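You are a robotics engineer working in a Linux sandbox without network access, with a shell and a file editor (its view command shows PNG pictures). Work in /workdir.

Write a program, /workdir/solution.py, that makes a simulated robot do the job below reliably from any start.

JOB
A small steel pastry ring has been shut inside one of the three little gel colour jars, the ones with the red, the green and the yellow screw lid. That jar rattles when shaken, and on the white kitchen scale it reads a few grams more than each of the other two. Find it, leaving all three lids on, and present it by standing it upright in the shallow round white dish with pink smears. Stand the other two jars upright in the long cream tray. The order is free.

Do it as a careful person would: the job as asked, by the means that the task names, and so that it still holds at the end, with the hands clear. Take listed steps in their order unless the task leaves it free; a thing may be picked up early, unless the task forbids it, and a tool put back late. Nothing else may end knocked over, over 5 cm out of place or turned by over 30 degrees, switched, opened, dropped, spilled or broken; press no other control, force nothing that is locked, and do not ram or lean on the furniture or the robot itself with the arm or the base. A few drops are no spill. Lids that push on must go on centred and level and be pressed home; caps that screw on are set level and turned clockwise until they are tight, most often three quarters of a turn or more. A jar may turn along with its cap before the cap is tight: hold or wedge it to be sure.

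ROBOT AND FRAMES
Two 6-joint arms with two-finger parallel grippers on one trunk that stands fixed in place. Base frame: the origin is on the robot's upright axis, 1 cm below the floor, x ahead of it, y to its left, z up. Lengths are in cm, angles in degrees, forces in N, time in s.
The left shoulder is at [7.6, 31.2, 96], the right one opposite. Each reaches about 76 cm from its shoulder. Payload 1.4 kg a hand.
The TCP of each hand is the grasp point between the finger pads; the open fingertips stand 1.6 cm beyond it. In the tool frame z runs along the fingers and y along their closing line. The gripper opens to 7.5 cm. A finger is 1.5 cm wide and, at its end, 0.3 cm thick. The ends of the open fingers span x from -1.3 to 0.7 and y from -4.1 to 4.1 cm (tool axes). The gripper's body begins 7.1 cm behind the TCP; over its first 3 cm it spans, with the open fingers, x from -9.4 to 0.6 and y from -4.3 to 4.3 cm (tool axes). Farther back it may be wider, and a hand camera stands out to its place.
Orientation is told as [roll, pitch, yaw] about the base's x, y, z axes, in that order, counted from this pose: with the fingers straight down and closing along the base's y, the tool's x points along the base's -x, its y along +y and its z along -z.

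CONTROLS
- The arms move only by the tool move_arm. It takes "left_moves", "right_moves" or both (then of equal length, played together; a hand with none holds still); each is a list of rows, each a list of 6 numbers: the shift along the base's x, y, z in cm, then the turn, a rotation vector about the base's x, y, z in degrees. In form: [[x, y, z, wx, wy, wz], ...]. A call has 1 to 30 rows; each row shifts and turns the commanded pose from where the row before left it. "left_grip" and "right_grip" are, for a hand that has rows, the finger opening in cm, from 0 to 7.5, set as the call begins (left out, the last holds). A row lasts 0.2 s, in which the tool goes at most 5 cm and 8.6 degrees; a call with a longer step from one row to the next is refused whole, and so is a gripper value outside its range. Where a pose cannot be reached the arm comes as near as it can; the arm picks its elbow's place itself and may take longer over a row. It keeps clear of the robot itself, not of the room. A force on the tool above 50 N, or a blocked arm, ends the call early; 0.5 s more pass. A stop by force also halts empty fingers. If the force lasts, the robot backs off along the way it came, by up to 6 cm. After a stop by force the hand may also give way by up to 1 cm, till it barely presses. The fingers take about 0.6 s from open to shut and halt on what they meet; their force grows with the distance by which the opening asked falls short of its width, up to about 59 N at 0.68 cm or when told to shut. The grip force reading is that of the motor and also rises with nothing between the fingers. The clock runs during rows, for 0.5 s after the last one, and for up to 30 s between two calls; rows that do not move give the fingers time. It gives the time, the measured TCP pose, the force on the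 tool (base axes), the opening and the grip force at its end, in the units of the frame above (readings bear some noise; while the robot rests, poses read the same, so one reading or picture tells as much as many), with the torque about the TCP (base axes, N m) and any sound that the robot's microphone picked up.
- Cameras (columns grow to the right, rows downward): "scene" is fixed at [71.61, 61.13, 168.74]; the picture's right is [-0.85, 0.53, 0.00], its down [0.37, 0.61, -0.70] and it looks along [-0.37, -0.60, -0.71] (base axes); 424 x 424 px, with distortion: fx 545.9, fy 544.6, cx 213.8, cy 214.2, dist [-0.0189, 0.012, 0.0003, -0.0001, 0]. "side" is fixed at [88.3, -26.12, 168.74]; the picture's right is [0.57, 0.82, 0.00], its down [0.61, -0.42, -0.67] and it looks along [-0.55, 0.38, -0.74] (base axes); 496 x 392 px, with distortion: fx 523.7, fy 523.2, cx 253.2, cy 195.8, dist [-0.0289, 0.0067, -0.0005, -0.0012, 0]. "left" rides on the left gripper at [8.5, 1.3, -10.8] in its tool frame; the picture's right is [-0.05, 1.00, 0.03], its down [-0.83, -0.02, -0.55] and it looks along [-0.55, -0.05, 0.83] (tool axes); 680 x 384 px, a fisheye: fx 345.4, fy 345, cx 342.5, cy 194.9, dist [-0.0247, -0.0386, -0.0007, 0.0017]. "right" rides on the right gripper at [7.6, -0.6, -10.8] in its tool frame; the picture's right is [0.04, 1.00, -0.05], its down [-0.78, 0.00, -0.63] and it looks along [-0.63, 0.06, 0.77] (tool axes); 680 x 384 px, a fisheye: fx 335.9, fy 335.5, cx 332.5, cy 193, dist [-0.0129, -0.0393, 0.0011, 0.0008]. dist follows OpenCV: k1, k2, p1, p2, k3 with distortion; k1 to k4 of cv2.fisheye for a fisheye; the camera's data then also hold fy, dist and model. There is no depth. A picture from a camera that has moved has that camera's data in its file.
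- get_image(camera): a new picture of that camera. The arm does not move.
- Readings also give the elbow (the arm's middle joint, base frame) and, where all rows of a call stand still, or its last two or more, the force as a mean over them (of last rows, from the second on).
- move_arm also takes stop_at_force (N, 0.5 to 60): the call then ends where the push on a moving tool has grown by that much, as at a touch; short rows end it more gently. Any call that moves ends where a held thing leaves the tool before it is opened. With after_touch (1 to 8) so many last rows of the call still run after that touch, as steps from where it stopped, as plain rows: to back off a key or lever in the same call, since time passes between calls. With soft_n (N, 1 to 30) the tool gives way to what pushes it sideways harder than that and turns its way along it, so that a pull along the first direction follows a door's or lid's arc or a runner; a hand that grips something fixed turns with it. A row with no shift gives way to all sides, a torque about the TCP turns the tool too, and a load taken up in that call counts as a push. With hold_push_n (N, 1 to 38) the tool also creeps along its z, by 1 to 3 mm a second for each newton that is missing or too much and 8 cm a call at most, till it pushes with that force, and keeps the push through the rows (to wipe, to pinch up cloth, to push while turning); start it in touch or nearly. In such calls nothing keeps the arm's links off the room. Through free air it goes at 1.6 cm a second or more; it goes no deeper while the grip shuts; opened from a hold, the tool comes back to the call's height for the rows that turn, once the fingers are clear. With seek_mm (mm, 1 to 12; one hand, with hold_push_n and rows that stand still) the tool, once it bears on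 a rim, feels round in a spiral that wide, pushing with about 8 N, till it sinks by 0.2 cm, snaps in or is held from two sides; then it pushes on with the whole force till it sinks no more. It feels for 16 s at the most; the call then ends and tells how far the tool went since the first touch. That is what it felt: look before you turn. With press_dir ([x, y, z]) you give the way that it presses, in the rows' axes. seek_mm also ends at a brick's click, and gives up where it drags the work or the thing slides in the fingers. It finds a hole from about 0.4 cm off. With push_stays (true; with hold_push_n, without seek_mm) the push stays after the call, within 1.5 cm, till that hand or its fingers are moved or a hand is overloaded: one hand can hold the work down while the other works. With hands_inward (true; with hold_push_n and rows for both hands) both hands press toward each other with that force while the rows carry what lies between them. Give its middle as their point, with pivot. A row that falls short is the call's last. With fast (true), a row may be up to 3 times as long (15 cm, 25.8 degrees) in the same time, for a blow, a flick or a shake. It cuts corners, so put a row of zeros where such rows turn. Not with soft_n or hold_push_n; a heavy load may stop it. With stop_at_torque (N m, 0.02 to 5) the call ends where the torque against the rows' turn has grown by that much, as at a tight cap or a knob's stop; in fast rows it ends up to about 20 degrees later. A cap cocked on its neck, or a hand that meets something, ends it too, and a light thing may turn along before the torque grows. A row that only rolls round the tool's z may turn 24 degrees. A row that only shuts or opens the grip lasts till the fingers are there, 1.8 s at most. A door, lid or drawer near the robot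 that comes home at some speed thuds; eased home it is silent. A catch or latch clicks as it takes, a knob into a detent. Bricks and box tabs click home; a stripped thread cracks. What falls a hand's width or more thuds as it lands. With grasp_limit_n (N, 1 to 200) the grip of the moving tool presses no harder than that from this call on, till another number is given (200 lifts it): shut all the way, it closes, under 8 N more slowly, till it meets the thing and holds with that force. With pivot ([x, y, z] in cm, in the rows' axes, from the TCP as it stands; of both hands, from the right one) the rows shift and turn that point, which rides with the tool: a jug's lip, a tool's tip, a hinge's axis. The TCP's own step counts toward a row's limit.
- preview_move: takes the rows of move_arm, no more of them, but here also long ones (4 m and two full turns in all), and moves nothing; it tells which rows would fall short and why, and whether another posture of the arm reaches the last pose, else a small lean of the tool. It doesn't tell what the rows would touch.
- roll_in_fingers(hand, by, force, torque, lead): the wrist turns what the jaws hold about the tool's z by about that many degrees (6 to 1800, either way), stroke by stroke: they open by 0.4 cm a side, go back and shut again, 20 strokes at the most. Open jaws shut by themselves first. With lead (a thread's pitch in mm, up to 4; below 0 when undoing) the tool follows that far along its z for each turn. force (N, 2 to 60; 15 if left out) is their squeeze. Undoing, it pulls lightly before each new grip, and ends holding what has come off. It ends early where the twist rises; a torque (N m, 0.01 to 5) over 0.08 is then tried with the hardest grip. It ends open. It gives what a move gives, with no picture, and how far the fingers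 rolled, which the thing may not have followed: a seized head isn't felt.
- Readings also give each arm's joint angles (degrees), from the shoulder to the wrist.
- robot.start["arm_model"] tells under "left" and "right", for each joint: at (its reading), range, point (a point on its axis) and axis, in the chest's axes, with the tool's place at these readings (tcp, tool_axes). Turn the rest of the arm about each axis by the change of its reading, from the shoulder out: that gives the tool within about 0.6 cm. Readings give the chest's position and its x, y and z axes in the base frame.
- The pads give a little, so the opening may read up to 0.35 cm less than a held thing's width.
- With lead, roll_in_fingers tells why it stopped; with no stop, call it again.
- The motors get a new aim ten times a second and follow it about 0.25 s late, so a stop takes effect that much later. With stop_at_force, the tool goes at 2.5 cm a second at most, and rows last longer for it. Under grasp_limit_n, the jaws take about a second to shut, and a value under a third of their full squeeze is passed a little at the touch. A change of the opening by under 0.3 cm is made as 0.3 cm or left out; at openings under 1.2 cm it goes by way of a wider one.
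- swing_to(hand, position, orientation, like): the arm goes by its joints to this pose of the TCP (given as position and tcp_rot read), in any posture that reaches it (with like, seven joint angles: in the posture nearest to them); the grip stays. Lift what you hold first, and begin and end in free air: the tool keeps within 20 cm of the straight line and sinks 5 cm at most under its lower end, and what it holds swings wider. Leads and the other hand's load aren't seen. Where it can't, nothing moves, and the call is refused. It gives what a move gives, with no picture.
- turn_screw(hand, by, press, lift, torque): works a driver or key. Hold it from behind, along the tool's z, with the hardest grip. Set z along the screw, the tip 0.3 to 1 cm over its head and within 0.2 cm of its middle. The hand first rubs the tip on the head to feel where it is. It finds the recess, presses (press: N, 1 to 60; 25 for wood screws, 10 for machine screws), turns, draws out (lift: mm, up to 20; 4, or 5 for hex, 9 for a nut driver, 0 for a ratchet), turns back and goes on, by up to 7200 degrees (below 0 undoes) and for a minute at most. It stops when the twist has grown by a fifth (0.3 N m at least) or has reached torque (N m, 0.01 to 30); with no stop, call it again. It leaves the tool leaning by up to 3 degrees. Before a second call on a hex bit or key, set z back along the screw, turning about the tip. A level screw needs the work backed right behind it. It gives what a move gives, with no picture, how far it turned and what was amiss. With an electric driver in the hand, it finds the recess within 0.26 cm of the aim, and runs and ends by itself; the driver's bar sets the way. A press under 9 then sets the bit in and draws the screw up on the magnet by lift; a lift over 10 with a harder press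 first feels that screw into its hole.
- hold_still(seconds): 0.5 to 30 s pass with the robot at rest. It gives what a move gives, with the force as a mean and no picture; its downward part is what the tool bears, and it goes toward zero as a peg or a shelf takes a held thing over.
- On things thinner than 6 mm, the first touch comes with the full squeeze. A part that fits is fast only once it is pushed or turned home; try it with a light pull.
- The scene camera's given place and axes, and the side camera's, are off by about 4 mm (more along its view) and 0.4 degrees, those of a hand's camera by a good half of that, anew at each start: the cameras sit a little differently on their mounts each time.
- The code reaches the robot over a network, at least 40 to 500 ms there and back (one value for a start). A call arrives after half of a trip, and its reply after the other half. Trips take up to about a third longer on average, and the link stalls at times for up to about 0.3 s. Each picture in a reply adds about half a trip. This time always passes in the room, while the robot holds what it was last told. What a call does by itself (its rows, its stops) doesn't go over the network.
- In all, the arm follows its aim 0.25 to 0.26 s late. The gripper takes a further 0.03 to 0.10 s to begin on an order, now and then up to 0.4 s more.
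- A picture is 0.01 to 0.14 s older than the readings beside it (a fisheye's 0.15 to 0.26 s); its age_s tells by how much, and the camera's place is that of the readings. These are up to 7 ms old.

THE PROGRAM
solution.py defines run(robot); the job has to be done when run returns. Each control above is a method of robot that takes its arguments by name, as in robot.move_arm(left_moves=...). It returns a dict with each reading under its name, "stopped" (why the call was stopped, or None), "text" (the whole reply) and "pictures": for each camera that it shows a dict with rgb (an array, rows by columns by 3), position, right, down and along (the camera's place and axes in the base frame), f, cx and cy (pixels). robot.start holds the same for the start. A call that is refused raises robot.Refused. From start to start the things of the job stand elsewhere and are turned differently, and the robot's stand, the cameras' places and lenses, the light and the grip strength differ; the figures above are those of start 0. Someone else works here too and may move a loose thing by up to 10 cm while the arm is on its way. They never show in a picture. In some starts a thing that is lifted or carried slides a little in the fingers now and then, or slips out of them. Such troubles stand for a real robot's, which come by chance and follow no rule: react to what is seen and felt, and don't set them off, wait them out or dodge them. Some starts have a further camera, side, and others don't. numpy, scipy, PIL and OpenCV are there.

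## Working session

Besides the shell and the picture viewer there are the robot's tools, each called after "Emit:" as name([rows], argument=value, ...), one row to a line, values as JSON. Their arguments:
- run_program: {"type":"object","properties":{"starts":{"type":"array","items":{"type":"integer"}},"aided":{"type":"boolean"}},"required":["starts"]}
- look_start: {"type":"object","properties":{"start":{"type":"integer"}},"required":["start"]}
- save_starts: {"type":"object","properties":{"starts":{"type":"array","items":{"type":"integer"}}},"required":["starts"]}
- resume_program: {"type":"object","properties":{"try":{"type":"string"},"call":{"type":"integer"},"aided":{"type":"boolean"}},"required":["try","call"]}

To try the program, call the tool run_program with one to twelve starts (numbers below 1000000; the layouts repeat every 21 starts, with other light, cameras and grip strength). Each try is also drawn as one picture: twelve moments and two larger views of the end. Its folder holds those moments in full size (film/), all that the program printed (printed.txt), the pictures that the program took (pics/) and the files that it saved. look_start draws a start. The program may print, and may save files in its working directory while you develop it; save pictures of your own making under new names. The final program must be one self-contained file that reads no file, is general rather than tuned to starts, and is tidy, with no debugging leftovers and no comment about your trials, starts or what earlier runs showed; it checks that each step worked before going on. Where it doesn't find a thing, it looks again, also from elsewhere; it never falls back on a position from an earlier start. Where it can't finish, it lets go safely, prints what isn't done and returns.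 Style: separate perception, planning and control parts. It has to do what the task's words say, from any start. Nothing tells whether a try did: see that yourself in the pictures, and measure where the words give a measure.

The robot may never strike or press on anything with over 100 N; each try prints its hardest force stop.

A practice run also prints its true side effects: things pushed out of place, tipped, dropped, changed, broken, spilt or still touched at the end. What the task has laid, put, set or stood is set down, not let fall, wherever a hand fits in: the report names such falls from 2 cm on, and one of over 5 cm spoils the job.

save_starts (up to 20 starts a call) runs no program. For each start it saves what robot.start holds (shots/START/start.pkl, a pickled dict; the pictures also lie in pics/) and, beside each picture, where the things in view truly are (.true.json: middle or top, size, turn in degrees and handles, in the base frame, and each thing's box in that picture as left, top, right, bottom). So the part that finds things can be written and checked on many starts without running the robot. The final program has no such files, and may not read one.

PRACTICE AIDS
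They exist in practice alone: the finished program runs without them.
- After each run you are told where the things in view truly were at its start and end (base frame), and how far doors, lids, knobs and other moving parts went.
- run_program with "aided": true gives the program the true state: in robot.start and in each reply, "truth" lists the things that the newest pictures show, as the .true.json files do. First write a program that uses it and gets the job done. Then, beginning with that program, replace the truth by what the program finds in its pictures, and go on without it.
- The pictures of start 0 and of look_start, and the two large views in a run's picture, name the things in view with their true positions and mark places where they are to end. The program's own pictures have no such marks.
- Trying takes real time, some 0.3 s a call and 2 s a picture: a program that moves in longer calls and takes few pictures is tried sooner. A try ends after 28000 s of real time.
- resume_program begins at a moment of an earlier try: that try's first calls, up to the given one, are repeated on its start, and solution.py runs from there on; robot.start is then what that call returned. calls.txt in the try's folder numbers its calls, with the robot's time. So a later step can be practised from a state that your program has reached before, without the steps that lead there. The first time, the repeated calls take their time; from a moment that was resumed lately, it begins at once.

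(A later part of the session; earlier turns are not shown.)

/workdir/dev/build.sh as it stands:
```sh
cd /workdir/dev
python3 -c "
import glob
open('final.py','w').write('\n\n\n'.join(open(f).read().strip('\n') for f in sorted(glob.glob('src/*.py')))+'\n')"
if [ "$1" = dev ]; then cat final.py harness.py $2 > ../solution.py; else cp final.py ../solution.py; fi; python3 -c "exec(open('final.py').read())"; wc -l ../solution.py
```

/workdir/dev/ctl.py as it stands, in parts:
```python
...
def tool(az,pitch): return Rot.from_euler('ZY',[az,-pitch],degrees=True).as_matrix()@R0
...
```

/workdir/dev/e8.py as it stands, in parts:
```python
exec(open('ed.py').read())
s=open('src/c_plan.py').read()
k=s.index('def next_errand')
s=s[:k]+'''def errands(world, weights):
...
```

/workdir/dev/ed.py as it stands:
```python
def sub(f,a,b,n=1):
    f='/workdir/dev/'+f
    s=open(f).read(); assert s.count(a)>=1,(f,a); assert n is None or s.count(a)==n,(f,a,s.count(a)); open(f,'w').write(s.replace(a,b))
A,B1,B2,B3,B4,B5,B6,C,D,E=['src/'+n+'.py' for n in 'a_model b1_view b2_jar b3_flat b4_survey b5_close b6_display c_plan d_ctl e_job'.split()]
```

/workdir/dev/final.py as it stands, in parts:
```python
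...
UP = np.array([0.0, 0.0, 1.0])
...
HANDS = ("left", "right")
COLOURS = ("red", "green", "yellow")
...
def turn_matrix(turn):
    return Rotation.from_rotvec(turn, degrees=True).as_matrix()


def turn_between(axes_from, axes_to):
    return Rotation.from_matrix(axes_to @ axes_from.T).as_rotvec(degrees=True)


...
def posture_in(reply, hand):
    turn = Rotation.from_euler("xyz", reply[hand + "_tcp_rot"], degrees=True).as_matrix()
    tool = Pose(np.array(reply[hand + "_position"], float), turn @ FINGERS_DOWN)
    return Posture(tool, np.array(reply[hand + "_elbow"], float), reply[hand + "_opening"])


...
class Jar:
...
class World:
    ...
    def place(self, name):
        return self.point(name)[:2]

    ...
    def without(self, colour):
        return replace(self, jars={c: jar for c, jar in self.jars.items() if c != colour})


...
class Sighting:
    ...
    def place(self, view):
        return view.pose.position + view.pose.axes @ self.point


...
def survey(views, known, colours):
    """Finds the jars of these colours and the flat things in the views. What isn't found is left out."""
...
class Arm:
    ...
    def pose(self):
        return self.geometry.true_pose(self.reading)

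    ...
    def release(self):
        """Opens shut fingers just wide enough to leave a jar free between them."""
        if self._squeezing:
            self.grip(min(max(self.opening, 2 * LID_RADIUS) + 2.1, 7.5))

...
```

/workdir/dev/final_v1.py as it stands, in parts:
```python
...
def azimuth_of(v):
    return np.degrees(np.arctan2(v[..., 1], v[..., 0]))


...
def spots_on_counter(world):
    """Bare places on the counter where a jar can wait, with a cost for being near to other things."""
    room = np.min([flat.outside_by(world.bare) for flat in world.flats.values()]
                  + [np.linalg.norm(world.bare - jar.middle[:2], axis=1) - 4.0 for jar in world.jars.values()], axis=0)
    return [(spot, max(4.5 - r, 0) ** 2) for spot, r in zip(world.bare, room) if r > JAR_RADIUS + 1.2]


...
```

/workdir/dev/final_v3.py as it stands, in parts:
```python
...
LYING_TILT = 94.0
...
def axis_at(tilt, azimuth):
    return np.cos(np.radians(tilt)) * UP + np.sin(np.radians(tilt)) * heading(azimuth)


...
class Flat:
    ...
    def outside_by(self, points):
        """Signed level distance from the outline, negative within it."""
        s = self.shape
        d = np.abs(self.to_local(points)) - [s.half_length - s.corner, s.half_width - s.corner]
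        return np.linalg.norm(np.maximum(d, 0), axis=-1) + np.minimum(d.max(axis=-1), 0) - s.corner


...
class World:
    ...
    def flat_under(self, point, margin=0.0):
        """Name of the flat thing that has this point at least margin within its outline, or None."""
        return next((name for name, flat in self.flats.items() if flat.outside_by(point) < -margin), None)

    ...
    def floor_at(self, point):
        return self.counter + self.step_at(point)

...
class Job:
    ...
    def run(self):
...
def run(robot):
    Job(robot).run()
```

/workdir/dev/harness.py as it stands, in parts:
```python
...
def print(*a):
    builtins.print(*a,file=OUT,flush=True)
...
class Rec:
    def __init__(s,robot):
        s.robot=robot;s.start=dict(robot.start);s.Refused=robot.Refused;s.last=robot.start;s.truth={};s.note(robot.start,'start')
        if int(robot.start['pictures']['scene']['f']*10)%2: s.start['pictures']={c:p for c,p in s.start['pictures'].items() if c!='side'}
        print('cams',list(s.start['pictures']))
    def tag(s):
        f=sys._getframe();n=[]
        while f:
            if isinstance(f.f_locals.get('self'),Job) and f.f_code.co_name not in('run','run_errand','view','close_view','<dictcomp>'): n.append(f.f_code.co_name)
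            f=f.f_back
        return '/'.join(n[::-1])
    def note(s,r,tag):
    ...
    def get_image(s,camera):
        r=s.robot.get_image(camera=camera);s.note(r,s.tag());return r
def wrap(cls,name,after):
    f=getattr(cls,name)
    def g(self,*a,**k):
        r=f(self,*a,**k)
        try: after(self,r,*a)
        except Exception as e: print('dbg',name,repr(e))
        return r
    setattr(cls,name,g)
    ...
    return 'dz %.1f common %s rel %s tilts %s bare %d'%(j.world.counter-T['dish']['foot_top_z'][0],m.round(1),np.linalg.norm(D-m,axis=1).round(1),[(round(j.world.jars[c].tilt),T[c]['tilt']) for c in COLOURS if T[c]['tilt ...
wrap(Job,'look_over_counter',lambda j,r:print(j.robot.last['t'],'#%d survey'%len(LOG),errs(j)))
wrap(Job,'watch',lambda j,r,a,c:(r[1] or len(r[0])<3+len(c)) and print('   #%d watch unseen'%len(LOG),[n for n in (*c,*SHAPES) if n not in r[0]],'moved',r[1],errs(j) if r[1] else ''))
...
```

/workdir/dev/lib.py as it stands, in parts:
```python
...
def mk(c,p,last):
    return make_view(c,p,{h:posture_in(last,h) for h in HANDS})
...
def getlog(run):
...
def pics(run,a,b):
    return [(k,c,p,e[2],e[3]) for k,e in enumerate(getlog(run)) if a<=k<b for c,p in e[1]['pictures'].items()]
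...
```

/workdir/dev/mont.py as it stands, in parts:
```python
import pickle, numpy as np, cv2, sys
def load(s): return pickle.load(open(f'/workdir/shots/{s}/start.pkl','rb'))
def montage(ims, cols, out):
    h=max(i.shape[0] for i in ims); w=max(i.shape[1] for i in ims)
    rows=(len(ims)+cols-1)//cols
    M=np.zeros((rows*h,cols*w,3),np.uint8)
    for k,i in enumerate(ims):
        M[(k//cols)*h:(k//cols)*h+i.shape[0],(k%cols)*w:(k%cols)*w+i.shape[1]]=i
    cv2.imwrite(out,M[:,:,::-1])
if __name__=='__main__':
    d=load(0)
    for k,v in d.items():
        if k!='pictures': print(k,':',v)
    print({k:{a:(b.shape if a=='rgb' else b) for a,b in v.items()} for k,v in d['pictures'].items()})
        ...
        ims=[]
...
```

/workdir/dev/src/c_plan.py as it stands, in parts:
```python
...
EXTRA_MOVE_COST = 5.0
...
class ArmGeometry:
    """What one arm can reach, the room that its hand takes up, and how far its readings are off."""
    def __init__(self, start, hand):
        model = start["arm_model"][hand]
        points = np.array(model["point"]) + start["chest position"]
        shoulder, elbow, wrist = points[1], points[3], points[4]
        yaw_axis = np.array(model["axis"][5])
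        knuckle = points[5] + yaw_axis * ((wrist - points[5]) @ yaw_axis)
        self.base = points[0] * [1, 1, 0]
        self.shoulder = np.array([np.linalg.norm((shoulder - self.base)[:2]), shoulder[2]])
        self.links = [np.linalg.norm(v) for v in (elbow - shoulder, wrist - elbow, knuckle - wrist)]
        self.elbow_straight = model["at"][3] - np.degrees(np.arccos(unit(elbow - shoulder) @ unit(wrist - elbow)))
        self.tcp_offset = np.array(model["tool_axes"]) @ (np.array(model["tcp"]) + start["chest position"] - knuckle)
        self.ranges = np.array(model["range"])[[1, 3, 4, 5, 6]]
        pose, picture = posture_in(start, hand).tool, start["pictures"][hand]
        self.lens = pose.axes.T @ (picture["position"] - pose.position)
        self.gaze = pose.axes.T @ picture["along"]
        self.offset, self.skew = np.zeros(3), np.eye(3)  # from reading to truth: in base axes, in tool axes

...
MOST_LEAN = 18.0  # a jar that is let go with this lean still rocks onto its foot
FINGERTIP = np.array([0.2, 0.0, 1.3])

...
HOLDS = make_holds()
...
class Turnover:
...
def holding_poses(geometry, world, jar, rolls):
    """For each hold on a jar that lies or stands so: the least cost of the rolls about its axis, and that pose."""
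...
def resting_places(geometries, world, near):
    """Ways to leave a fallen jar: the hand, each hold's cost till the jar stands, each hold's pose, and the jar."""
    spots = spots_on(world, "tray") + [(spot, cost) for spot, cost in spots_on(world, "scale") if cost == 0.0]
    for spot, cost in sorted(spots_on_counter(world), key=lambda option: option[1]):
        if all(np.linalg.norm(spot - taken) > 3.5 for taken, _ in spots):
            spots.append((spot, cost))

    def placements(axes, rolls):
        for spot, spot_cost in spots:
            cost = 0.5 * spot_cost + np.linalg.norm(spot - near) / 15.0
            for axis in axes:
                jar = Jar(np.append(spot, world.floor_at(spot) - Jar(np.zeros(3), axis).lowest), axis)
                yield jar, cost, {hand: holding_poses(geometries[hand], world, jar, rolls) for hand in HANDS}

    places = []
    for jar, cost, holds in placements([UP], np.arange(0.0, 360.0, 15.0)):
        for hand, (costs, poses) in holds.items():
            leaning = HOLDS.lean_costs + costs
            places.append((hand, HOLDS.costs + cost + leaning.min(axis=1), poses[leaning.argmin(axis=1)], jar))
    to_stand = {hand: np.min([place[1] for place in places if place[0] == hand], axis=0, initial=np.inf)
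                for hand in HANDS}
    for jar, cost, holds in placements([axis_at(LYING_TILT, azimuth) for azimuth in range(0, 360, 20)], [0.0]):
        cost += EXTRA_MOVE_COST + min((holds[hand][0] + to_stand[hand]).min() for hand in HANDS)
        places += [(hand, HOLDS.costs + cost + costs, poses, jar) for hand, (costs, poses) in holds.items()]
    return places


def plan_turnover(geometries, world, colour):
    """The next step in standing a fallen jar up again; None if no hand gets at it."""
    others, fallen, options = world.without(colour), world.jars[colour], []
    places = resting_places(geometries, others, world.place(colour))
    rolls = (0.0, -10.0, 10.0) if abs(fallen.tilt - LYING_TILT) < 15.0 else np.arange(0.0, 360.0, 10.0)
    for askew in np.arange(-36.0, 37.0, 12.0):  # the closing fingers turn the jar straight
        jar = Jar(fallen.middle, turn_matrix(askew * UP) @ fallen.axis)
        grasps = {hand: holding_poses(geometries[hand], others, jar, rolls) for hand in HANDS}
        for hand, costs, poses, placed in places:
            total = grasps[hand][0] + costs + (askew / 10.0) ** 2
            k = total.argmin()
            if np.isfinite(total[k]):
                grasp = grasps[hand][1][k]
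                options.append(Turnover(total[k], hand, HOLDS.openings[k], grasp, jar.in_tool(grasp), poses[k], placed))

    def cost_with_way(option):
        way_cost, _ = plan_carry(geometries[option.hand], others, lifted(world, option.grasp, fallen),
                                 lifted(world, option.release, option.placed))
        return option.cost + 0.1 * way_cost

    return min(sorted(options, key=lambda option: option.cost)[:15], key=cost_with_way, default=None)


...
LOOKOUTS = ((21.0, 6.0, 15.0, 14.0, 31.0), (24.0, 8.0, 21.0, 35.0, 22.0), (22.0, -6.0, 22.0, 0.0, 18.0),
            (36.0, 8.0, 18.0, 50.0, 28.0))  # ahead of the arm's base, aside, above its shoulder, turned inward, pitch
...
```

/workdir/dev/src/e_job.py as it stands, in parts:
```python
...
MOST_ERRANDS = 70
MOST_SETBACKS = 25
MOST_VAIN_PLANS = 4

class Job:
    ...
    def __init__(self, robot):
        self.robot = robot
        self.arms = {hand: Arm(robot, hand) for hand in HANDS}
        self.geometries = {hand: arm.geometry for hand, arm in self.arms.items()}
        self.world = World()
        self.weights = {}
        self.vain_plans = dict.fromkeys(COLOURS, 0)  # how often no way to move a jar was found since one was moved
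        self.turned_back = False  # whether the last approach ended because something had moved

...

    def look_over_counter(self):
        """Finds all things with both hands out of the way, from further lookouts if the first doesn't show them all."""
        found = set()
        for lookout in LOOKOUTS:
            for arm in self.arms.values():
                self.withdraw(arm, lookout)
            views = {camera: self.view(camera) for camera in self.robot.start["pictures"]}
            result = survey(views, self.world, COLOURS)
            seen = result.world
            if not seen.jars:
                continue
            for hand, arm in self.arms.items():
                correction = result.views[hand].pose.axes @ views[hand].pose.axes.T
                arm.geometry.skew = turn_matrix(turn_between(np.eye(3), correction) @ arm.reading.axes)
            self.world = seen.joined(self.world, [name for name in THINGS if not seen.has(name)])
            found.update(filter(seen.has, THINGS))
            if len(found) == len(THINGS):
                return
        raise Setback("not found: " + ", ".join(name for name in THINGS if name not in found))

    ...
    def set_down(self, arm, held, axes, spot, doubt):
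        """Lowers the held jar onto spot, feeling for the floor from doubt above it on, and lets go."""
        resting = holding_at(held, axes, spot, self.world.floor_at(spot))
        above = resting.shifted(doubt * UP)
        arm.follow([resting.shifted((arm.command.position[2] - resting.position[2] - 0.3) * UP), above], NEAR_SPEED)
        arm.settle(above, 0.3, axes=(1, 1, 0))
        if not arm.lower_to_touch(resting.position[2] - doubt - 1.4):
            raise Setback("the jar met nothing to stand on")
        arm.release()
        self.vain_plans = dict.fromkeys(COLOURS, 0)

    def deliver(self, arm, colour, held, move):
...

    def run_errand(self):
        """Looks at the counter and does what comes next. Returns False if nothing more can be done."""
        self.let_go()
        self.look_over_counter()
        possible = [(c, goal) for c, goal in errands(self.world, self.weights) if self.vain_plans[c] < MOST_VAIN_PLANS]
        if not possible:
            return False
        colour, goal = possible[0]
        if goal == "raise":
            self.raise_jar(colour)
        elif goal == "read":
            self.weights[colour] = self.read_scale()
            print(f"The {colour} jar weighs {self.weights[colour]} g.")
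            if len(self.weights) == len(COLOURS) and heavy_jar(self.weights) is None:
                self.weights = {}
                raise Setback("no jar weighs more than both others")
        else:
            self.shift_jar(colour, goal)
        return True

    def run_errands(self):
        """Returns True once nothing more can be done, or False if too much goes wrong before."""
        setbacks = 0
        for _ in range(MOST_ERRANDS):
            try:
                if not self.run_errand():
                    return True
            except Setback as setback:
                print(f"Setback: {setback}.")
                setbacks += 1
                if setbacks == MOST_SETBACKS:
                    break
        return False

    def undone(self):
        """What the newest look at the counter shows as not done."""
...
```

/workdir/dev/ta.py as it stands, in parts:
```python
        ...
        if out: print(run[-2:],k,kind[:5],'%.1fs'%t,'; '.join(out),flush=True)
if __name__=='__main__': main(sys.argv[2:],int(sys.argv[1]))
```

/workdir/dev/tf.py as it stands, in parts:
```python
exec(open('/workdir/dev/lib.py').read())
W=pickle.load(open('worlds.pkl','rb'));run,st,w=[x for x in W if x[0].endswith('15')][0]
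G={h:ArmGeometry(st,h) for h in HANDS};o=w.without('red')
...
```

```bash
cd /workdir/dev && python3 - <<'EOF'
import pickle,numpy as np
st=pickle.load(open('../shots/0/start.pkl','rb'))
s2=pickle.load(open('../shots/7/start.pkl','rb'))
print(list(st)); print(st['arm_model']['right']); print(s2['arm_model']['right'])
h=open('harness.py').read()
if 'RESUMED' not in h:
    h=h.replace("s.truth={};s.note(robot.start,'start')\n","s.truth={};s.note(robot.start,'start')\n        if 'scene' not in s.start['pictures']: # RESUMED\n            s.start['pictures']={c:robot.get_image(camera=c)['pictures'][c] for c in ('scene','right','left')}\n            with suppress(Exception): s.start['pictures']['side']=robot.get_image(camera='side')['pictures']['side']\n            s.start.setdefault('arm_model',%r)\n"%(st['arm_model'],))
    h=h.replace("if int(robot.start['pictures']['scene']['f']*10)%2:","elif int(robot.start['pictures']['scene']['f']*10)%2:")
    open('harness.py','w').write(h)
EOF
sh build.sh dev
```

```text
['stopped', 'text', 't', 'left_position', 'left_tcp_rot', 'left_force', 'left_ft_torque', 'left_opening', 'left_gripper_force', 'left_joint angles', 'left_elbow', 'right_position', 'right_tcp_rot', 'right_force', 'right_ft_torque', 'right_opening', 'right_gripper_force', 'right_joint angles', 'right_elbow', 'chest position', 'chest axes', 'pictures', 'arm_model']
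{'at': [-0.05, 8.07, 0.0, 118.45, 53.87, 89.57, -0.29], 'range': [[-148.0, 173.0], [-88.0, 118.0], [0.0, 0.0], [2.0, 175.0], [-88.0, 88.0], [2.0, 178.0], [-118.0, 118.0]], 'point': [[6.0, -30.0, -4.09], [8.0, -30.0, 0.0], [8.0, -30.0, 0.0], [11.71, -30.0, 26.14], [34.97, -30.02, 16.38], [38.87, -30.03, 8.95], [34.89, -30.0, 5.45]], 'axis': [[0.0, 0.0, 1.0], [0.0009, 1.0, 0.0], [0.0, 0.0, 0.0], [0.0009, 1.0, 0.0], [0.0009, 1.0, 0.0], [-1.0, 0.0009, 0.0068], [-0.0068, 0.0075, -1.0]], 'slides': [False, False, False, False, False, False, False], 'tcp': [30.4, -29.92, -7.62], 'tool_axes': [[-1.0, -0.0043, 0.0068], [-0.0042, 1.0, 0.0075], [-0.0068, 0.0075, -1.0]]}
{'at': [-0.25, 7.82, 0.0, 118.39, 53.4, 90.29, -0.23], 'range': [[-148.0, 173.0], [-88.0, 118.0], [0.0, 0.0], [2.0, 175.0], [-88.0, 88.0], [2.0, 178.0], [-118.0, 118.0]], 'point': [[6.0, -30.0, -4.09], [8.0, -30.01, 0.0], [8.0, -30.01, 0.0], [11.59, -30.02, 26.15], [34.9, -30.12, 16.52], [38.9, -30.14, 9.15], [34.98, -30.14, 5.59]], 'axis': [[0.0, 0.0, 1.0], [0.0043, 1.0, 0.0], [0.0, 0.0, 0.0], [0.0043, 1.0, 0.0], [0.0043, 1.0, 0.0], [-1.0, 0.0043, -0.0067], [0.0067, -0.005, -1.0]], 'slides': [False, False, False, False, False, False, False], 'tcp': [30.67, -30.21, -7.54], 'tool_axes': [[-1.0, 0.0003, -0.0067], [0.0003, 1.0, -0.005], [0.0067, -0.005, -1.0]]}
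1735 ../solution.py
```

Emit:
resume_program(try="020_start567897", call=33, aided=true)

```text
start 567897: the program ran to its end; ended at 737 s after 398 calls; force stops 0; side effects: gel red tipped; picture: runs/023_start567897/film.png
truly, at the start (base frame, cm): gel color jar middle [65.9, -5.6, 93.0], turned -99.0 degrees; pot tray top [53.9, 17.9, 91.2], turned 99.0 degrees; gel color jar middle [67.9, 15.2, 93.0], turned -77.0 degrees; gel color jar middle [65.9, 3.7, 93.0], turned -94.0 degrees; mixing dish middle [52.4, -7.2, 91.6], turned 156.0 degrees; pot tray middle [53.9, 17.9, 91.6], turned 99.0 degrees; kitchen scale tare button middle [59.9, -31.5, 92.8], slid to -0.0 (shut 0.0, open 0.2); kitchen scale middle [66.7, -23.9, 91.8], turned -75.0 degrees; teaspoon middle [62.0, -47.3, 91.6], turned 8.0 degrees; jar lid middle [67.9, 15.2, 94.9], turned -77.0 degrees; top supply cabinet drawer middle [71.9, -18.8, 78.0], slid to 0.0 (shut 0.0, open 47.5); jar lid middle [65.9, -5.6, 94.9], turned -99.0 degrees; jar lid middle [65.9, 3.7, 94.9], turned -94.0 degrees; right island cupboard door middle [50.7, 24.1, 51.5], turned to 0.0 degrees (shut 0.0, open 108.0); second supply cabinet drawer middle [71.9, -18.8, 63.8], slid to 0.0 (shut 0.0, open 47.5); left island cupboard door middle [49.8, 52.9, 51.5], turned to 0.0 degrees (shut 0.0, open 108.0)
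truly, at the end (base frame, cm): gel color jar middle [70.0, -6.7, 92.6], turned -23.0 degrees; pot tray top [53.9, 17.9, 91.2], turned 99.0 degrees; gel color jar middle [64.0, -24.8, 94.8], turned -121.0 degrees; gel color jar middle [52.5, -7.3, 93.4], turned -110.0 degrees; mixing dish middle [52.6, -7.4, 91.6], turned 156.0 degrees; kitchen scale tare button middle [59.9, -31.5, 92.8], slid to -0.0 (shut 0.0, open 0.2); pot tray middle [53.9, 17.9, 91.6], turned 99.0 degrees; jar lid middle [64.0, -24.8, 96.7], turned -121.0 degrees; jar lid middle [52.5, -7.3, 95.3], turned -110.0 degrees; teaspoon middle [62.0, -47.3, 91.6], turned 8.0 degrees
truly, parts that move: kitchen scale tare button slides from 0 (shut) to 2 (open) mm: -0 at the start, -0 to -0 on the way, -0 at the end; top supply cabinet drawer slides from 0 (shut) to 475 (open) mm: 0 at the start, 0 to 0 on the way, 0 at the end; right island cupboard door turns from 0 (shut) to 108 (open) degrees: 0 at the start, 0 to 0 on the way, 0 at the end; second supply cabinet drawer slides from 0 (shut) to 475 (open) mm: 0 at the start, 0 to 0 on the way, 0 at the end; left island cupboard door turns from 0 (shut) to 108 (open) degrees: 0 at the start, 0 to 0 on the way, 0 at the end
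```

```bash
cd /workdir && cat runs/023_start567897/out.txt | grep -v -E "aim|hang" | cut -c1-200 | head -120
```

```text
cams ['scene', 'right', 'left', 'side']
dbg look_over_counter KeyError('scale')
  TURN red [69.8 -7.  92. ] None tilt 94 az 60 None
Setback: no hand gets at the fallen red jar.
dbg look_over_counter KeyError('scale')
  TURN red [69.8 -6.9 92. ] None tilt 94 az 60 None
Setback: no hand gets at the fallen red jar.
dbg look_over_counter KeyError('scale')
  TURN red [69.8 -6.9 92. ] None tilt 94 az 60 None
Setback: no hand gets at the fallen red jar.
dbg look_over_counter KeyError('scale')
  TURN red [69.8 -6.9 92. ] None tilt 94 az 60 None
Setback: no hand gets at the fallen red jar.
dbg look_over_counter KeyError('scale')
  plan green scale left None [54.1  1.6] cost 12.9 pitch 54
  plan green scale left None [54.1  1.6] cost 15.6 pitch 54
   touch True 0.1 green [54.9, 2.1] dish [ 1.5 -9.5] foot -0.1 tilt 3 2.86
163.3 #66 survey dz -0.5 common [-0.3 -0.4] rel [0.3 0.  0.1 0.  0.3 0.1] tilts [(94, 94)] bare 107
  TURN red [69.9 -7.  92. ] None tilt 94 az 60 None
Setback: no hand gets at the fallen red jar.
163.3 #70 survey dz -0.5 common [-0.3 -0.4] rel [0.3 0.  0.1 0.  0.2 0.1] tilts [(94, 94)] bare 105
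  TURN red [69.9 -6.9 92. ] None tilt 94 az 60 None
Setback: no hand gets at the fallen red jar.
163.3 #74 survey dz -0.4 common [-0.3 -0.4] rel [0.3 0.  0.2 0.  0.2 0.1] tilts [(94, 94)] bare 105
  TURN red [69.9 -6.9 92.1] None tilt 94 az 60 None
Setback: no hand gets at the fallen red jar.
163.3 #78 survey dz -0.4 common [-0.3 -0.4] rel [0.2 0.  0.1 0.  0.3 0.1] tilts [(94, 94)] bare 108
  TURN red [69.9 -7.  92.1] None tilt 94 az 60 None
Setback: no hand gets at the fallen red jar.
163.3 #82 survey dz -0.4 common [-0.3 -0.4] rel [0.2 0.  0.2 0.  0.2 0.1] tilts [(94, 94)] bare 107
  plan green scale right scale [ 62.9 -25.3] cost 2.8 pitch 40
  plan green scale right scale [ 62.9 -25.3] cost 3.5 pitch 44
   touch True -0.0 green [63.5, -24.6] scale [-3.3  0.2] foot 1.8 tilt 2 2.86
270.2 #127 survey dz -0.4 common [-0.3 -0.4] rel [0.2 0.1 0.1 0.  0.2 0.1] tilts [(94, 94)] bare 125
  TURN red [69.8 -6.9 92.1] None tilt 94 az 60 None
Setback: no hand gets at the fallen red jar.
270.2 #131 survey dz -0.5 common [-0.3 -0.4] rel [0.3 0.1 0.1 0.  0.2 0.1] tilts [(94, 94)] bare 126
  TURN red [69.9 -6.9 92.1] None tilt 94 az 60 None
Setback: no hand gets at the fallen red jar.
270.2 #135 survey dz -0.5 common [-0.3 -0.4] rel [0.2 0.1 0.1 0.1 0.2 0.1] tilts [(94, 94)] bare 126
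  TURN red [69.8 -6.9 92.1] None tilt 94 az 60 None
Setback: no hand gets at the fallen red jar.
270.2 #139 survey dz -0.5 common [-0.3 -0.4] rel [0.2 0.1 0.1 0.1 0.2 0.1] tilts [(94, 94)] bare 125
  TURN red [69.9 -6.9 92. ] None tilt 94 az 60 None
Setback: no hand gets at the fallen red jar.
270.2 #143 survey dz -0.5 common [-0.3 -0.4] rel [0.2 0.1 0.1 0.1 0.2 0.1] tilts [(94, 94)] bare 126
The green jar weighs 53 g.
324.6 #152 survey dz -0.5 common [-0.3 -0.4] rel [0.2 0.1 0.1 0.1 0.2 0.1] tilts [(94, 94)] bare 124
  plan green tray right tray [54.3 13.3] cost 5.4 pitch 56
  plan green tray right tray [54.3 13.3] cost 5.9 pitch 58
   touch True 0.1 green [53.9, 13.4] tray [-4.4  0.7] foot 0.4 tilt 1 2.92
396.9 #199 survey dz -0.5 common [-0.3 -0.4] rel [0.2 0.  0.1 0.1 0.3 0.1] tilts [(94, 94)] bare 109
  TURN red [69.9 -6.9 92.1] None tilt 94 az 60 None
Setback: no hand gets at the fallen red jar.
396.9 #203 survey dz -0.5 common [-0.3 -0.4] rel [0.2 0.1 0.1 0.1 0.2 0.1] tilts [(94, 94)] bare 110
  TURN red [69.8 -6.9 92.1] None tilt 94 az 60 None
Setback: no hand gets at the fallen red jar.
396.9 #207 survey dz -0.5 common [-0.3 -0.4] rel [0.2 0.  0.1 0.1 0.2 0.1] tilts [(94, 94)] bare 109
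  TURN red [69.9 -6.9 92.1] None tilt 94 az 60 None
Setback: no hand gets at the fallen red jar.
396.9 #211 survey dz -0.5 common [-0.3 -0.4] rel [0.2 0.  0.1 0.  0.2 0.1] tilts [(94, 94)] bare 110
  TURN red [69.8 -6.9 92.1] None tilt 94 az 60 None
Setback: no hand gets at the fallen red jar.
396.9 #215 survey dz -0.5 common [-0.3 -0.4] rel [0.2 0.1 0.2 0.1 0.2 0.1] tilts [(94, 94)] bare 109
  plan yellow scale left None [56.1  0.9] cost 12.5 pitch 52
  plan yellow scale left None [56.1  0.9] cost 12.5 pitch 52
   touch True 0.1 yellow [56.9, 1.5] dish [-0.6 -9.8] foot 0.0 tilt 2 2.89
499.5 #259 survey dz -0.4 common [-0.3 -0.4] rel [0.2 0.1 0.  0.  0.2 0.1] tilts [(94, 94)] bare 101
  TURN red [69.8 -6.9 92.1] None tilt 94 az 60 None
Setback: no hand gets at the fallen red jar.
499.5 #263 survey dz -0.4 common [-0.3 -0.4] rel [0.2 0.1 0.1 0.  0.2 0.1] tilts [(94, 94)] bare 101
  TURN red [69.8 -6.9 92.1] None tilt 94 az 60 None
Setback: no hand gets at the fallen red jar.
499.5 #267 survey dz -0.4 common [-0.3 -0.4] rel [0.2 0.  0.1 0.1 0.3 0.1] tilts [(94, 94)] bare 99
  TURN red [69.8 -6.9 92.1] None tilt 94 az 60 None
Setback: no hand gets at the fallen red jar.
499.5 #271 survey dz -0.4 common [-0.3 -0.4] rel [0.2 0.  0.1 0.  0.2 0.1] tilts [(94, 94)] bare 98
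  TURN red [69.8 -6.9 92.1] None tilt 94 az 60 None
Setback: no hand gets at the fallen red jar.
499.5 #275 survey dz -0.4 common [-0.3 -0.4] rel [0.2 0.  0.1 0.  0.2 0.1] tilts [(94, 94)] bare 99
  plan yellow scale right scale [ 62.9 -25.3] cost 3.5 pitch 44
  plan yellow scale right scale [ 62.9 -25.3] cost 3.8 pitch 46
   touch True -0.0 yellow [63.9, -24.9] scale [-3.  -0.2] foot 1.8 tilt 3 2.92
603.5 #322 survey dz -0.4 common [-0.3 -0.4] rel [0.3 0.1 0.1 0.  0.2 0.1] tilts [(94, 94)] bare 113
  TURN red [69.9 -6.9 92.1] None tilt 94 az 60 None
Setback: no hand gets at the fallen red jar.
603.5 #326 survey dz -0.4 common [-0.3 -0.4] rel [0.3 0.1 0.1 0.  0.2 0.1] tilts [(94, 94)] bare 113
  TURN red [69.9 -6.9 92.1] None tilt 94 az 60 None
Setback: no hand gets at the fallen red jar.
603.5 #330 survey dz -0.4 common [-0.3 -0.4] rel [0.3 0.1 0.1 0.  0.2 0.1] tilts [(94, 94)] bare 112
  TURN red [69.9 -6.9 92.1] None tilt 94 az 60 None
Setback: no hand gets at the fallen red jar.
603.5 #334 survey dz -0.4 common [-0.3 -0.4] rel [0.2 0.1 0.1 0.  0.2 0.1] tilts [(94, 94)] bare 112
  TURN red [69.9 -6.9 92.1] None tilt 94 az 60 None
Setback: no hand gets at the fallen red jar.
603.5 #338 survey dz -0.4 common [-0.3 -0.4] rel [0.2 0.1 0.1 0.  0.1 0.1] tilts [(94, 94)] bare 112
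The yellow jar weighs 48 g.
657.1 #347 survey dz -0.4 common [-0.3 -0.4] rel [0.2 0.1 0.1 0.  0.2 0.1] tilts [(94, 94)] bare 113
  plan green dish left dish [52.1 -7.6] cost 2.7 pitch 44
  plan green dish left dish [52.1 -7.6] cost 2.7 pitch 44
  !MOVED dish [52.4, -7.2, 91.6] [52.6, -7.4, 91.6] run_errands/shift_jar/deliver/set_down 715.7 [52.76, -7.88, 95.44] [27.5, -35.54, 111.84]
   touch True 0.2 green [52.5, -7.3] dish [ 0.1 -0.1] foot 0.4 tilt 2 2.86
724.0 #391 survey dz -0.4 common [-0.3 -0.3] rel [0.2 0.1 0.1 0.  0.2 0.1] tilts [(94, 94)] bare 116
  TURN red [69.9 -6.9 92.1] None tilt 94 az 60 None
Setback: no hand gets at the fallen red jar.
724.0 #395 survey dz -0.4 common [-0.2 -0.3] rel [0.2 0.  0.1 0.  0.2 0.1] tilts [(94, 94)] bare 116
Not done: the red jar isn't in the tray, the yellow jar isn't in the tray.
real time 1328 calls 395
```

```bash
cd /workdir/dev && cat lib.py tr.py | head -80
```

```text
import glob,pickle,json,time,sys
for f in sorted(glob.glob('/workdir/dev/src/[a-d]*.py')): exec(compile(open(f).read(),f,'exec'))
from mont import montage,load
RUNS=['011_start%d'%k for k in (0,1,3,4,5,6,7,8,9,10,11,12)]+['010_start2','010_start15']
def frames(run):
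    """(tag,cam,picture,lastreply,truth list,truthworld)"""
    T={}
    for tag,r in pickle.load(open(f'/workdir/runs/{run}/log.pkl','rb')):
        if 't' in r: last=r
        js=[]
        for t in r.get('truth',[]):
            if 'centre' in t and t['name'] in('mixing dish','pot tray','kitchen scale'): T[t['name'].split()[1]]=t
            if t['name']=='gel color jar' and t['centre'] not in [j['centre'] for j in js]: js.append(t)
        if len(js)==3: T['jars']=dict(zip(('red','yellow','green'),js))
        w=None
        if 'dish' in T:
            w=World(T['dish']['foot_top_z'][0])
            for n in SHAPES:
                if n in T: w.flats[n]=Flat(SHAPES[n],np.array(T[n]['centre'][:2]),T[n]['yaw']+(90 if n=='scale' else 0))
            for c,t in T.get('jars',{}).items(): w.jars[c]=Jar(np.array(t['centre'])+0.15*UP,UP)
        for p in r['pictures'].values():
            if p['rgb'].ndim<3: p['rgb']=cv2.imdecode(p['rgb'],1)
        for c,p in r['pictures'].items(): yield tag,c,p,last,r.get('truth'),w
def mk(c,p,last):
    return make_view(c,p,{h:posture_in(last,h) for h in HANDS})
def upr(c,im): return np.ascontiguousarray(im[::-1,::-1] if c in HANDS else im)
_L={}
def getlog(run):
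    if run not in _L:
        _L.clear();L=pickle.load(open(f'/workdir/runs/{run}/log.pkl','rb'));out=[];T={}
        for tag,r in L:
            if 't' in r: last=r
            js=[]
            for t in r.get('truth',[]):
                if 'centre' in t and t['name'] in('mixing dish','pot tray','kitchen scale'): T[t['name'].split()[1]]=t
                if t['name']=='gel color jar' and t['centre'] not in [j['centre'] for j in js]: js.append(t)
            if len(js)==3: T.update(zip(('red','yellow','green'),js))
            for p in r['pictures'].values():
                if p['rgb'].ndim<3: p['rgb']=cv2.imdecode(p['rgb'],1)
            out.append((tag,r,last,dict(T)))
        _L[run]=out
    return _L[run]
def pics(run,a,b):
    return [(k,c,p,e[2],e[3]) for k,e in enumerate(getlog(run)) if a<=k<b for c,p in e[1]['pictures'].items()]
def trueworld(T):
    w=World(T['dish']['foot_top_z'][0])
    for n in SHAPES: w.flats[n]=Flat(SHAPES[n],np.array(T[n]['centre'][:2]),T[n]['yaw']+(90 if n=='scale' else 0))
    for c in COLOURS: w.jars[c]=Jar(np.array(T[c]['centre'])+0.15*UP,UP)
    return w
exec(open('lib.py').read())
for run in sys.argv[1:]:
    out=[]
    for k,(tag,r,last,T) in enumerate(getlog(run)):
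        if tag=='read_scale' and r['pictures']:
            c,p=list(r['pictures'].items())[0];v=mk(c,p,last);w=trueworld(T);f=w.flats['scale'];rim=spot_flat(v,f,w.counter)
            out.append('norim' if rim is None else read_display(v,rim.position-DISPLAY_FROM_CENTRE*rim.axes[:,0],azimuth_of(rim.axes[:,0])))
    print(run,out)
```

```bash
cd /workdir/dev && cat > tv.py <<'EOF'
exec(open('lib.py').read())
st=getlog('021_start567897')[0][1]
G={h:ArmGeometry(st,h) for h in HANDS}
P=pics('023_start567897',1,6)
views={c:mk(c,p,last) for k,c,p,last,T in P}
res=survey(views,World(),COLOURS);w=res.world
for h in HANDS:
    corr=res.views[h].pose.axes@views[h].pose.axes.T
    G[h].skew=turn_matrix(turn_between(np.eye(3),corr)@posture_in(P[0][3],h).tool.axes)
    print(h,turn_between(np.eye(3),G[h].skew))
pickle.dump((G,w),open('tv.pkl','wb'))
o=w.without('red');f=w.jars['red'];print(f,w.counter)
places=resting_places(G,o,w.place('red'))
best=np.min([p[1] for p in places if p[0]=='right'],axis=0)
ax=HOLDS.poses.axes
for askew in np.arange(-48,49,12.):
    j=Jar(f.middle,turn_matrix(askew*UP)@f.axis)
    c,p=holding_poses(G['right'],o,j,(0.,-10.,10.))
    print(askew,[(k,round(c[k],1),round(best[k],1)) for k in np.flatnonzero(np.isfinite(c))])
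print([(k,round(b,1)) for k,b in enumerate(best) if np.isfinite(b)])
EOF
python3 tv.py 2>&1 | sed 's/np.float64//g;s/np.int64//g'
```

```text
left [0.3161536  0.76819823 0.3979394 ]
right [-1.81306833  0.53197744 -0.6129903 ]
Jar(middle=array([69.39730454, -7.08099253, 92.13722855]), axis=array([ 0.55783074,  0.82701808, -0.06975647])) 90.48155392306776
-48.0 [((63), (16.7), (inf))]
-36.0 [((63), (9.0), (inf))]
-24.0 [((62), (17.0), (inf)), ((63), (3.4), (inf)), ((64), (12.5), (inf))]
-12.0 [((62), (17.0), (inf))]
0.0 []
12.0 []
24.0 []
36.0 [((148), (25.6), (14.7))]
48.0 [((150), (13.8), (25.4))]
[(0, (3.1)), (1, (2.3)), (2, (1.8)), (3, (1.7)), (4, (1.2)), (5, (0.7)), (6, (0.6)), (7, (0.5)), (8, (0.3)), (9, (0.3)), (10, (0.5)), (11, (0.9)), (12, (1.3)), (13, (1.8)), (14, (2.6)), (15, (3.7)), (18, (47.5)), (19, (23.6)), (20, (11.7)), (21, (4.9)), (22, (3.8)), (23, (3.0)), (24, (2.4)), (25, (2.3)), (26, (3.0)), (27, (4.3)), (28, (5.3)), (29, (5.8)), (30, (6.5)), (31, (7.3)), (32, (4.8)), (33, (3.6)), (34, (2.8)), (35, (2.2)), (36, (1.7)), (37, (1.6)), (38, (1.5)), (39, (1.5)), (40, (1.6)), (41, (2.1)), (42, (2.7)), (43, (3.2)), (44, (4.0)), (45, (5.1)), (46, (12.8)), (84, (59.3)), (85, (48.1)), (86, (22.2)), (87, (10.2)), (88, (8.9)), (89, (9.0)), (90, (9.8)), (91, (12.1)), (92, (14.6)), (93, (18.3)), (94, (17.8)), (95, (17.6)), (96, (17.8)), (99, (31.5)), (117, (26.2)), (118, (26.5)), (119, (13.3)), (120, (13.2)), (121, (15.3)), (122, (24.2)), (123, (27.2)), (126, (38.1)), (127, (51.7)), (128, (49.9)), (129, (49.9)), (142, (22.9)), (143, (10.9)), (144, (10.2)), (145, (9.8)), (146, (9.9)), (147, (11.5)), (148, (14.7)), (149, (20.9)), (150, (25.4))]
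```

```bash
cd /workdir/dev && cat > tw.py <<'EOF'
exec(open('lib.py').read())
G,w=pickle.load(open('tv.pkl','rb'))
o=w.without('red');f=w.jars['red']
print(len(w.bare),len(spots_on_counter(o)),w.flats.keys())
places=resting_places(G,o,w.place('red'))
print(len(places),sum(not p[3].upright for p in places),sum(np.isfinite(p[1]).any() for p in places if not p[3].upright))
for p in places[-36:]: print(p[0],p[3].middle.round(1),round(azimuth_of(p[3].axis)),p[1].min(),np.flatnonzero(np.isfinite(holding_poses(G[p[0]],o,p[3],[0.])[0])))
EOF
python3 tw.py 2>&1 | sed 's/np.float64//g;s/np.int64//g'; grep -n -A28 "^def resting_places" final_v1.py | head -50
```

```text
103 30 dict_keys(['dish', 'scale', 'tray'])
684 648 219
left [ 57.8 -14.4  92.1] 0 inf []
right [ 57.8 -14.4  92.1] 0 inf [56 57 58 59 63 64]
left [ 57.8 -14.4  92.1] 20 inf []
right [ 57.8 -14.4  92.1] 20 inf []
left [ 57.8 -14.4  92.1] 40 inf [148]
right [ 57.8 -14.4  92.1] 40 inf [ 99 100 101 102 148]
left [ 57.8 -14.4  92.1] 60 inf [148]
right [ 57.8 -14.4  92.1] 60 inf [144 145 146 147 148 149]
left [ 57.8 -14.4  92.1] 80 inf []
right [ 57.8 -14.4  92.1] 80 inf [149]
left [ 57.8 -14.4  92.1] 100 inf []
right [ 57.8 -14.4  92.1] 100 inf [149]
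left [ 57.8 -14.4  92.1] 120 inf []
right [ 57.8 -14.4  92.1] 120 inf [149]
left [ 57.8 -14.4  92.1] 140 23.300764977962185 [25]
right [ 57.8 -14.4  92.1] 140 9.054506377446055 [ 12  13  14  15  21  22  23  24  25  26  43  44 147 148 149]
left [ 57.8 -14.4  92.1] 160 inf []
right [ 57.8 -14.4  92.1] 160 14.316665036368374 [ 19  20  21  22  23  24  25  26 142 143 144 145 146 147 148 149]
left [ 57.8 -14.4  92.1] 180 inf []
right [ 57.8 -14.4  92.1] 180 34.22669286265743 [18 19 20 21 22 23 24 25 26]
left [ 57.8 -14.4  92.1] -160 inf []
right [ 57.8 -14.4  92.1] -160 inf []
left [ 57.8 -14.4  92.1] -140 66.12208697107289 [121]
right [ 57.8 -14.4  92.1] -140 46.043012856390995 [ 84  85  86  87  88  89  90  91 121 126 127 128 129]
left [ 57.8 -14.4  92.1] -120 48.80931260267644 [121]
right [ 57.8 -14.4  92.1] -120 31.64640329380037 [ 85  86  87  88  89  90  91 117 118 119 120 121 122]
left [ 57.8 -14.4  92.1] -100 inf []
right [ 57.8 -14.4  92.1] -100 46.923212468223646 [ 87  88  89 122]
left [ 57.8 -14.4  92.1] -80 inf []
right [ 57.8 -14.4  92.1] -80 inf [122]
left [ 57.8 -14.4  92.1] -60 inf [64]
right [ 57.8 -14.4  92.1] -60 inf [122]
left [ 57.8 -14.4  92.1] -40 inf [63 64]
right [ 57.8 -14.4  92.1] -40 inf [ 59  60  61  62  63  64  71  72  73  74  75 120 121 122]
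left [ 57.8 -14.4  92.1] -20 inf [64]
right [ 57.8 -14.4  92.1] -20 inf [ 57  58  59  60  61  62  63  64 115 116 117 118 119 120 121 122]
```

```bash
cd /workdir/dev && cat > e9.py <<'EOF'
exec(open('ed.py').read())
s=open('src/c_plan.py').read()
a=s.index("    places = []\n    for jar, cost, holds in placements([UP]");b=s.index("def plan_turnover")
s=s[:a]+'''    standing = []
    for jar, cost, holds in placements([UP], np.arange(0.0, 360.0, 15.0)):
        for hand, (costs, poses) in holds.items():
            leaning = HOLDS.lean_costs + costs
            standing.append((hand, HOLDS.costs + cost + leaning.min(axis=1), poses[leaning.argmin(axis=1)], jar))
    places, lying = standing, list(placements([axis_at(LYING_TILT, azimuth) for azimuth in range(0, 360, 20)], [0.0]))
    for _ in range(MOST_LAYINGS):
        to_stand = {hand: np.min([place[1] for place in places if place[0] == hand], axis=0, initial=np.inf)
                    for hand in HANDS}
        places = list(standing)
        for jar, cost, holds in lying:
            cost += EXTRA_MOVE_COST + min((holds[hand][0] + to_stand[hand]).min() for hand in HANDS)
            places += [(hand, HOLDS.costs + cost + costs, poses, jar) for hand, (costs, poses) in holds.items()]
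    return places


'''+s[b:]
s=s.replace("FINGERTIP = np","MOST_LAYINGS = 3  # how often it may be laid down anew before it is stood up\nFINGERTIP = np")
open('src/c_plan.py','w').write(s)
EOF
python3 e9.py; cat > tx.py <<'EOF'
import sys,pickle,time,os
os.environ['OMP_NUM_THREADS']='1';os.environ['OPENBLAS_NUM_THREADS']='1'
if sys.argv[1]=='new': exec(open('lib.py').read())
else: exec(open('final_v3.py').read())
from multiprocessing import Pool
W=pickle.load(open('worlds.pkl','rb'))
def job(n):
    rng=np.random.default_rng(n);run,st,w=W[n%len(W)]
    G={h:ArmGeometry(st,h) for h in HANDS}
    while 1:
        c=COLOURS[rng.integers(3)];o=w.without(c)
        a,b=[(w.place(c),w.place('scale')),(w.place('scale'),w.place('tray')),(w.place('scale'),w.place('dish'))][rng.choice([0,0,0,1,1,2])]
        p=a+(b-a)*rng.random()**1.5+rng.normal(0,2.5,2)
        if p[0]<44 or min(np.linalg.norm(p-o.place(k)) for k in o.jars)<4.5: continue
        if any(-3<f.outside_by(p)<2.3 for f in w.flats.values()): continue
        break
    az=rng.uniform(0,360);ax=axis_at(94.,az);j=Jar(np.append(p,w.floor_at(p)-Jar(np.zeros(3),ax).lowest),ax)
    steps=[]
    for k in range(6):
        t=plan_turnover(G,replace(w,jars={**w.jars,c:j}),c)
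        if t is None: steps.append(None);break
        steps.append(round(float(t.cost)));j=t.placed
        if j.upright: break
    return n,run[-8:],p.round(0).tolist(),round(az),w.flat_under(p),steps
if __name__=='__main__':
    t=time.time()
    with Pool(os.cpu_count()) as P: R=P.map(job,range(int(sys.argv[2])),1)
    pickle.dump(R,open('tx_%s.pkl'%sys.argv[1],'wb'))
    print(len(W),'none',sum(None in r[-1] for r in R),'of',len(R),'lens',np.bincount([len(r[-1]) for r in R if None not in r[-1]]),time.time()-t)
    for r in R:
        if None in r[-1] or r[-1][0]>40: print(r)
EOF
nproc; python3 - <<'EOF'
exec(open('/workdir/dev/lib.py').read())
G,w=pickle.load(open('tv.pkl','rb'))
for k in range(5):
    t0=time.time();t=plan_turnover(G,w,'red');print(t.cost,t.hand,t.opening,t.placed.middle,azimuth_of(t.placed.axis),t.placed.tilt,time.time()-t0)
    w=replace(w,jars={**w.jars,'red':t.placed})
    if t.placed.upright: break
EOF
python3 tx.py old 90; python3 tx.py new 90
```

```text
2
28.02094108385095 right 5.4 [53.79664993  1.61844444 92.13485206] 59.99999999999999 94.0 3.5533320903778076
8.804364197477707 left 6.4 [53.98388961 13.10296697 92.43485206] 100.0 94.0 3.4672906398773193
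0.2728910277426731 left 5.2 [53.98388961 13.10296697 93.03155392] 0.0 0.0 3.539731025695801
21 none 0 of 90 lens [ 0 46 44] 237.63157773017883
21 none 0 of 90 lens [ 0 46 44] 203.12844491004944
```

```bash
cd /workdir/dev && sed -i 's/p=a+(b-a)\*rng.random()\*\*1.5+rng.normal(0,2.5,2)/p=a+(b-a)*rng.random()**2+rng.normal(0,4,2)/; s/if p\[0\]<44 or/if min(np.linalg.norm(p-G[h].base[:2]) for h in HANDS)<62 or/' tx.py && (python3 tx.py old 63; python3 tx.py new 63) 2>&1 | cut -c1-150
```

```text
21 none 2 of 63 lens [ 0 22 39] 199.21316075325012
(5, '_start28', [67.0, -0.0], 83, None, [44, 1])
(40, '19', [67.0, -4.0], 59, None, [None])
(57, '15', [70.0, -9.0], 142, None, [None])
21 none 1 of 63 lens [ 0 21 40  1] 224.95861721038818
(40, '19', [67.0, -4.0], 59, None, [None])
```

```bash
cd /workdir/dev && cat > e10.py <<'EOF'
exec(open('ed.py').read())
sub(E,'''        arm.release()
        self.vain_plans = dict.fromkeys(COLOURS, 0)
''','''        arm.release()
''')
sub(E,"# how often no way to move a jar was found since one was moved","# how often no way was found to move each jar")
sub(E,"MOST_VAIN_PLANS = 4","MOST_VAIN_PLANS = 6")
sub(E,"colour, goal = possible[0]","colour, goal = min(possible, key=lambda errand: self.vain_plans[errand[0]])")
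sub(E,'''    def look_over_counter(self):
''','''    def look_over_counter(self, first=0):
''')
sub(E,"for lookout in LOOKOUTS:","for lookout in LOOKOUTS[first:] + LOOKOUTS[:first]:")
sub(E,'''    def run_errand(self):''','''    def run_errand(self, first_lookout):''')
sub(E,'''        self.look_over_counter()
        possible''','''        self.look_over_counter(first_lookout)
        possible''')
sub(E,'''        """Returns True once nothing more can be done, or False if too much goes wrong before."""
        setbacks = 0
        for _ in range(MOST_ERRANDS):
            try:
                if not self.run_errand():
                    return True
            except Setback as setback:
                print(f"Setback: {setback}.")
                setbacks += 1
''','''        """Returns True once nothing more can be done, or False if too much goes wrong before.

        After several setbacks in a row, the counter is looked at from another lookout.
        """
        setbacks = in_a_row = 0
        for _ in range(MOST_ERRANDS):
            try:
                if not self.run_errand(in_a_row // 3 % len(LOOKOUTS)):
                    return True
                in_a_row = 0
            except Setback as setback:
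                print(f"Setback: {setback}.")
                setbacks, in_a_row = setbacks + 1, in_a_row + 1
''')
h=open('harness.py').read()
h=h.replace("wrap(Job,'look_over_counter',lambda j,r:","wrap(Job,'look_over_counter',lambda j,r,*a:").replace("('run','run_errand',","('run','run_errands','run_errand',")
open('harness.py','w').write(h)
EOF
python3 e10.py; sh build.sh dev; awk 'length>120{print FILENAME": "FNR}' src/*.py
```

```text
1742 ../solution.py
```

Emit:
resume_program(try="020_start567897", call=33, aided=true)

```text
start 567897: the program ran to its end; ended at 986 s after 610 calls; force stops 0; side effects: none; picture: runs/024_start567897/film.png
truly, at the start (base frame, cm): gel color jar middle [65.9, -5.6, 93.0], turned -99.0 degrees; pot tray top [53.9, 17.9, 91.2], turned 99.0 degrees; gel color jar middle [67.9, 15.2, 93.0], turned -77.0 degrees; gel color jar middle [65.9, 3.7, 93.0], turned -94.0 degrees; mixing dish middle [52.4, -7.2, 91.6], turned 156.0 degrees; pot tray middle [53.9, 17.9, 91.6], turned 99.0 degrees; kitchen scale tare button middle [59.9, -31.5, 92.8], slid to -0.0 (shut 0.0, open 0.2); kitchen scale middle [66.7, -23.9, 91.8], turned -75.0 degrees; teaspoon middle [62.0, -47.3, 91.6], turned 8.0 degrees; jar lid middle [67.9, 15.2, 94.9], turned -77.0 degrees; top supply cabinet drawer middle [71.9, -18.8, 78.0], slid to 0.0 (shut 0.0, open 47.5); jar lid middle [65.9, -5.6, 94.9], turned -99.0 degrees; jar lid middle [65.9, 3.7, 94.9], turned -94.0 degrees; right island cupboard door middle [50.7, 24.1, 51.5], turned to 0.0 degrees (shut 0.0, open 108.0); second supply cabinet drawer middle [71.9, -18.8, 63.8], slid to 0.0 (shut 0.0, open 47.5); left island cupboard door middle [49.8, 52.9, 51.5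], turned to 0.0 degrees (shut 0.0, open 108.0)
truly, at the end (base frame, cm): gel color jar middle [54.1, 13.5, 93.4], turned -47.0 degrees; pot tray top [53.9, 17.9, 91.2], turned 99.0 degrees; gel color jar middle [53.6, 22.0, 93.4], turned -70.0 degrees; gel color jar middle [51.8, -6.8, 93.4], turned -108.0 degrees; mixing dish middle [52.4, -7.2, 91.6], turned 156.0 degrees; jar lid middle [53.6, 22.0, 95.3], turned -70.0 degrees; pot tray middle [53.9, 17.9, 91.6], turned 99.0 degrees; jar lid middle [54.1, 13.5, 95.3], turned -47.0 degrees; kitchen scale tare button middle [59.9, -31.5, 92.8], slid to -0.0 (shut 0.0, open 0.2); jar lid middle [51.8, -6.8, 95.3], turned -108.0 degrees
truly, parts that move: kitchen scale tare button slides from 0 (shut) to 2 (open) mm: -0 at the start, -0 to -0 on the way, -0 at the end; top supply cabinet drawer slides from 0 (shut) to 475 (open) mm: 0 at the start, 0 to 0 on the way, 0 at the end; right island cupboard door turns from 0 (shut) to 108 (open) degrees: 0 at the start, 0 to 0 on the way, 0 at the end; second supply cabinet drawer slides from 0 (shut) to 475 (open) mm: 0 at the start, 0 to 0 on the way, 0 at the end; left island cupboard door turns from 0 (shut) to 108 (open) degrees: 0 at the start, 0 to 0 on the way, 0 at the end
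```

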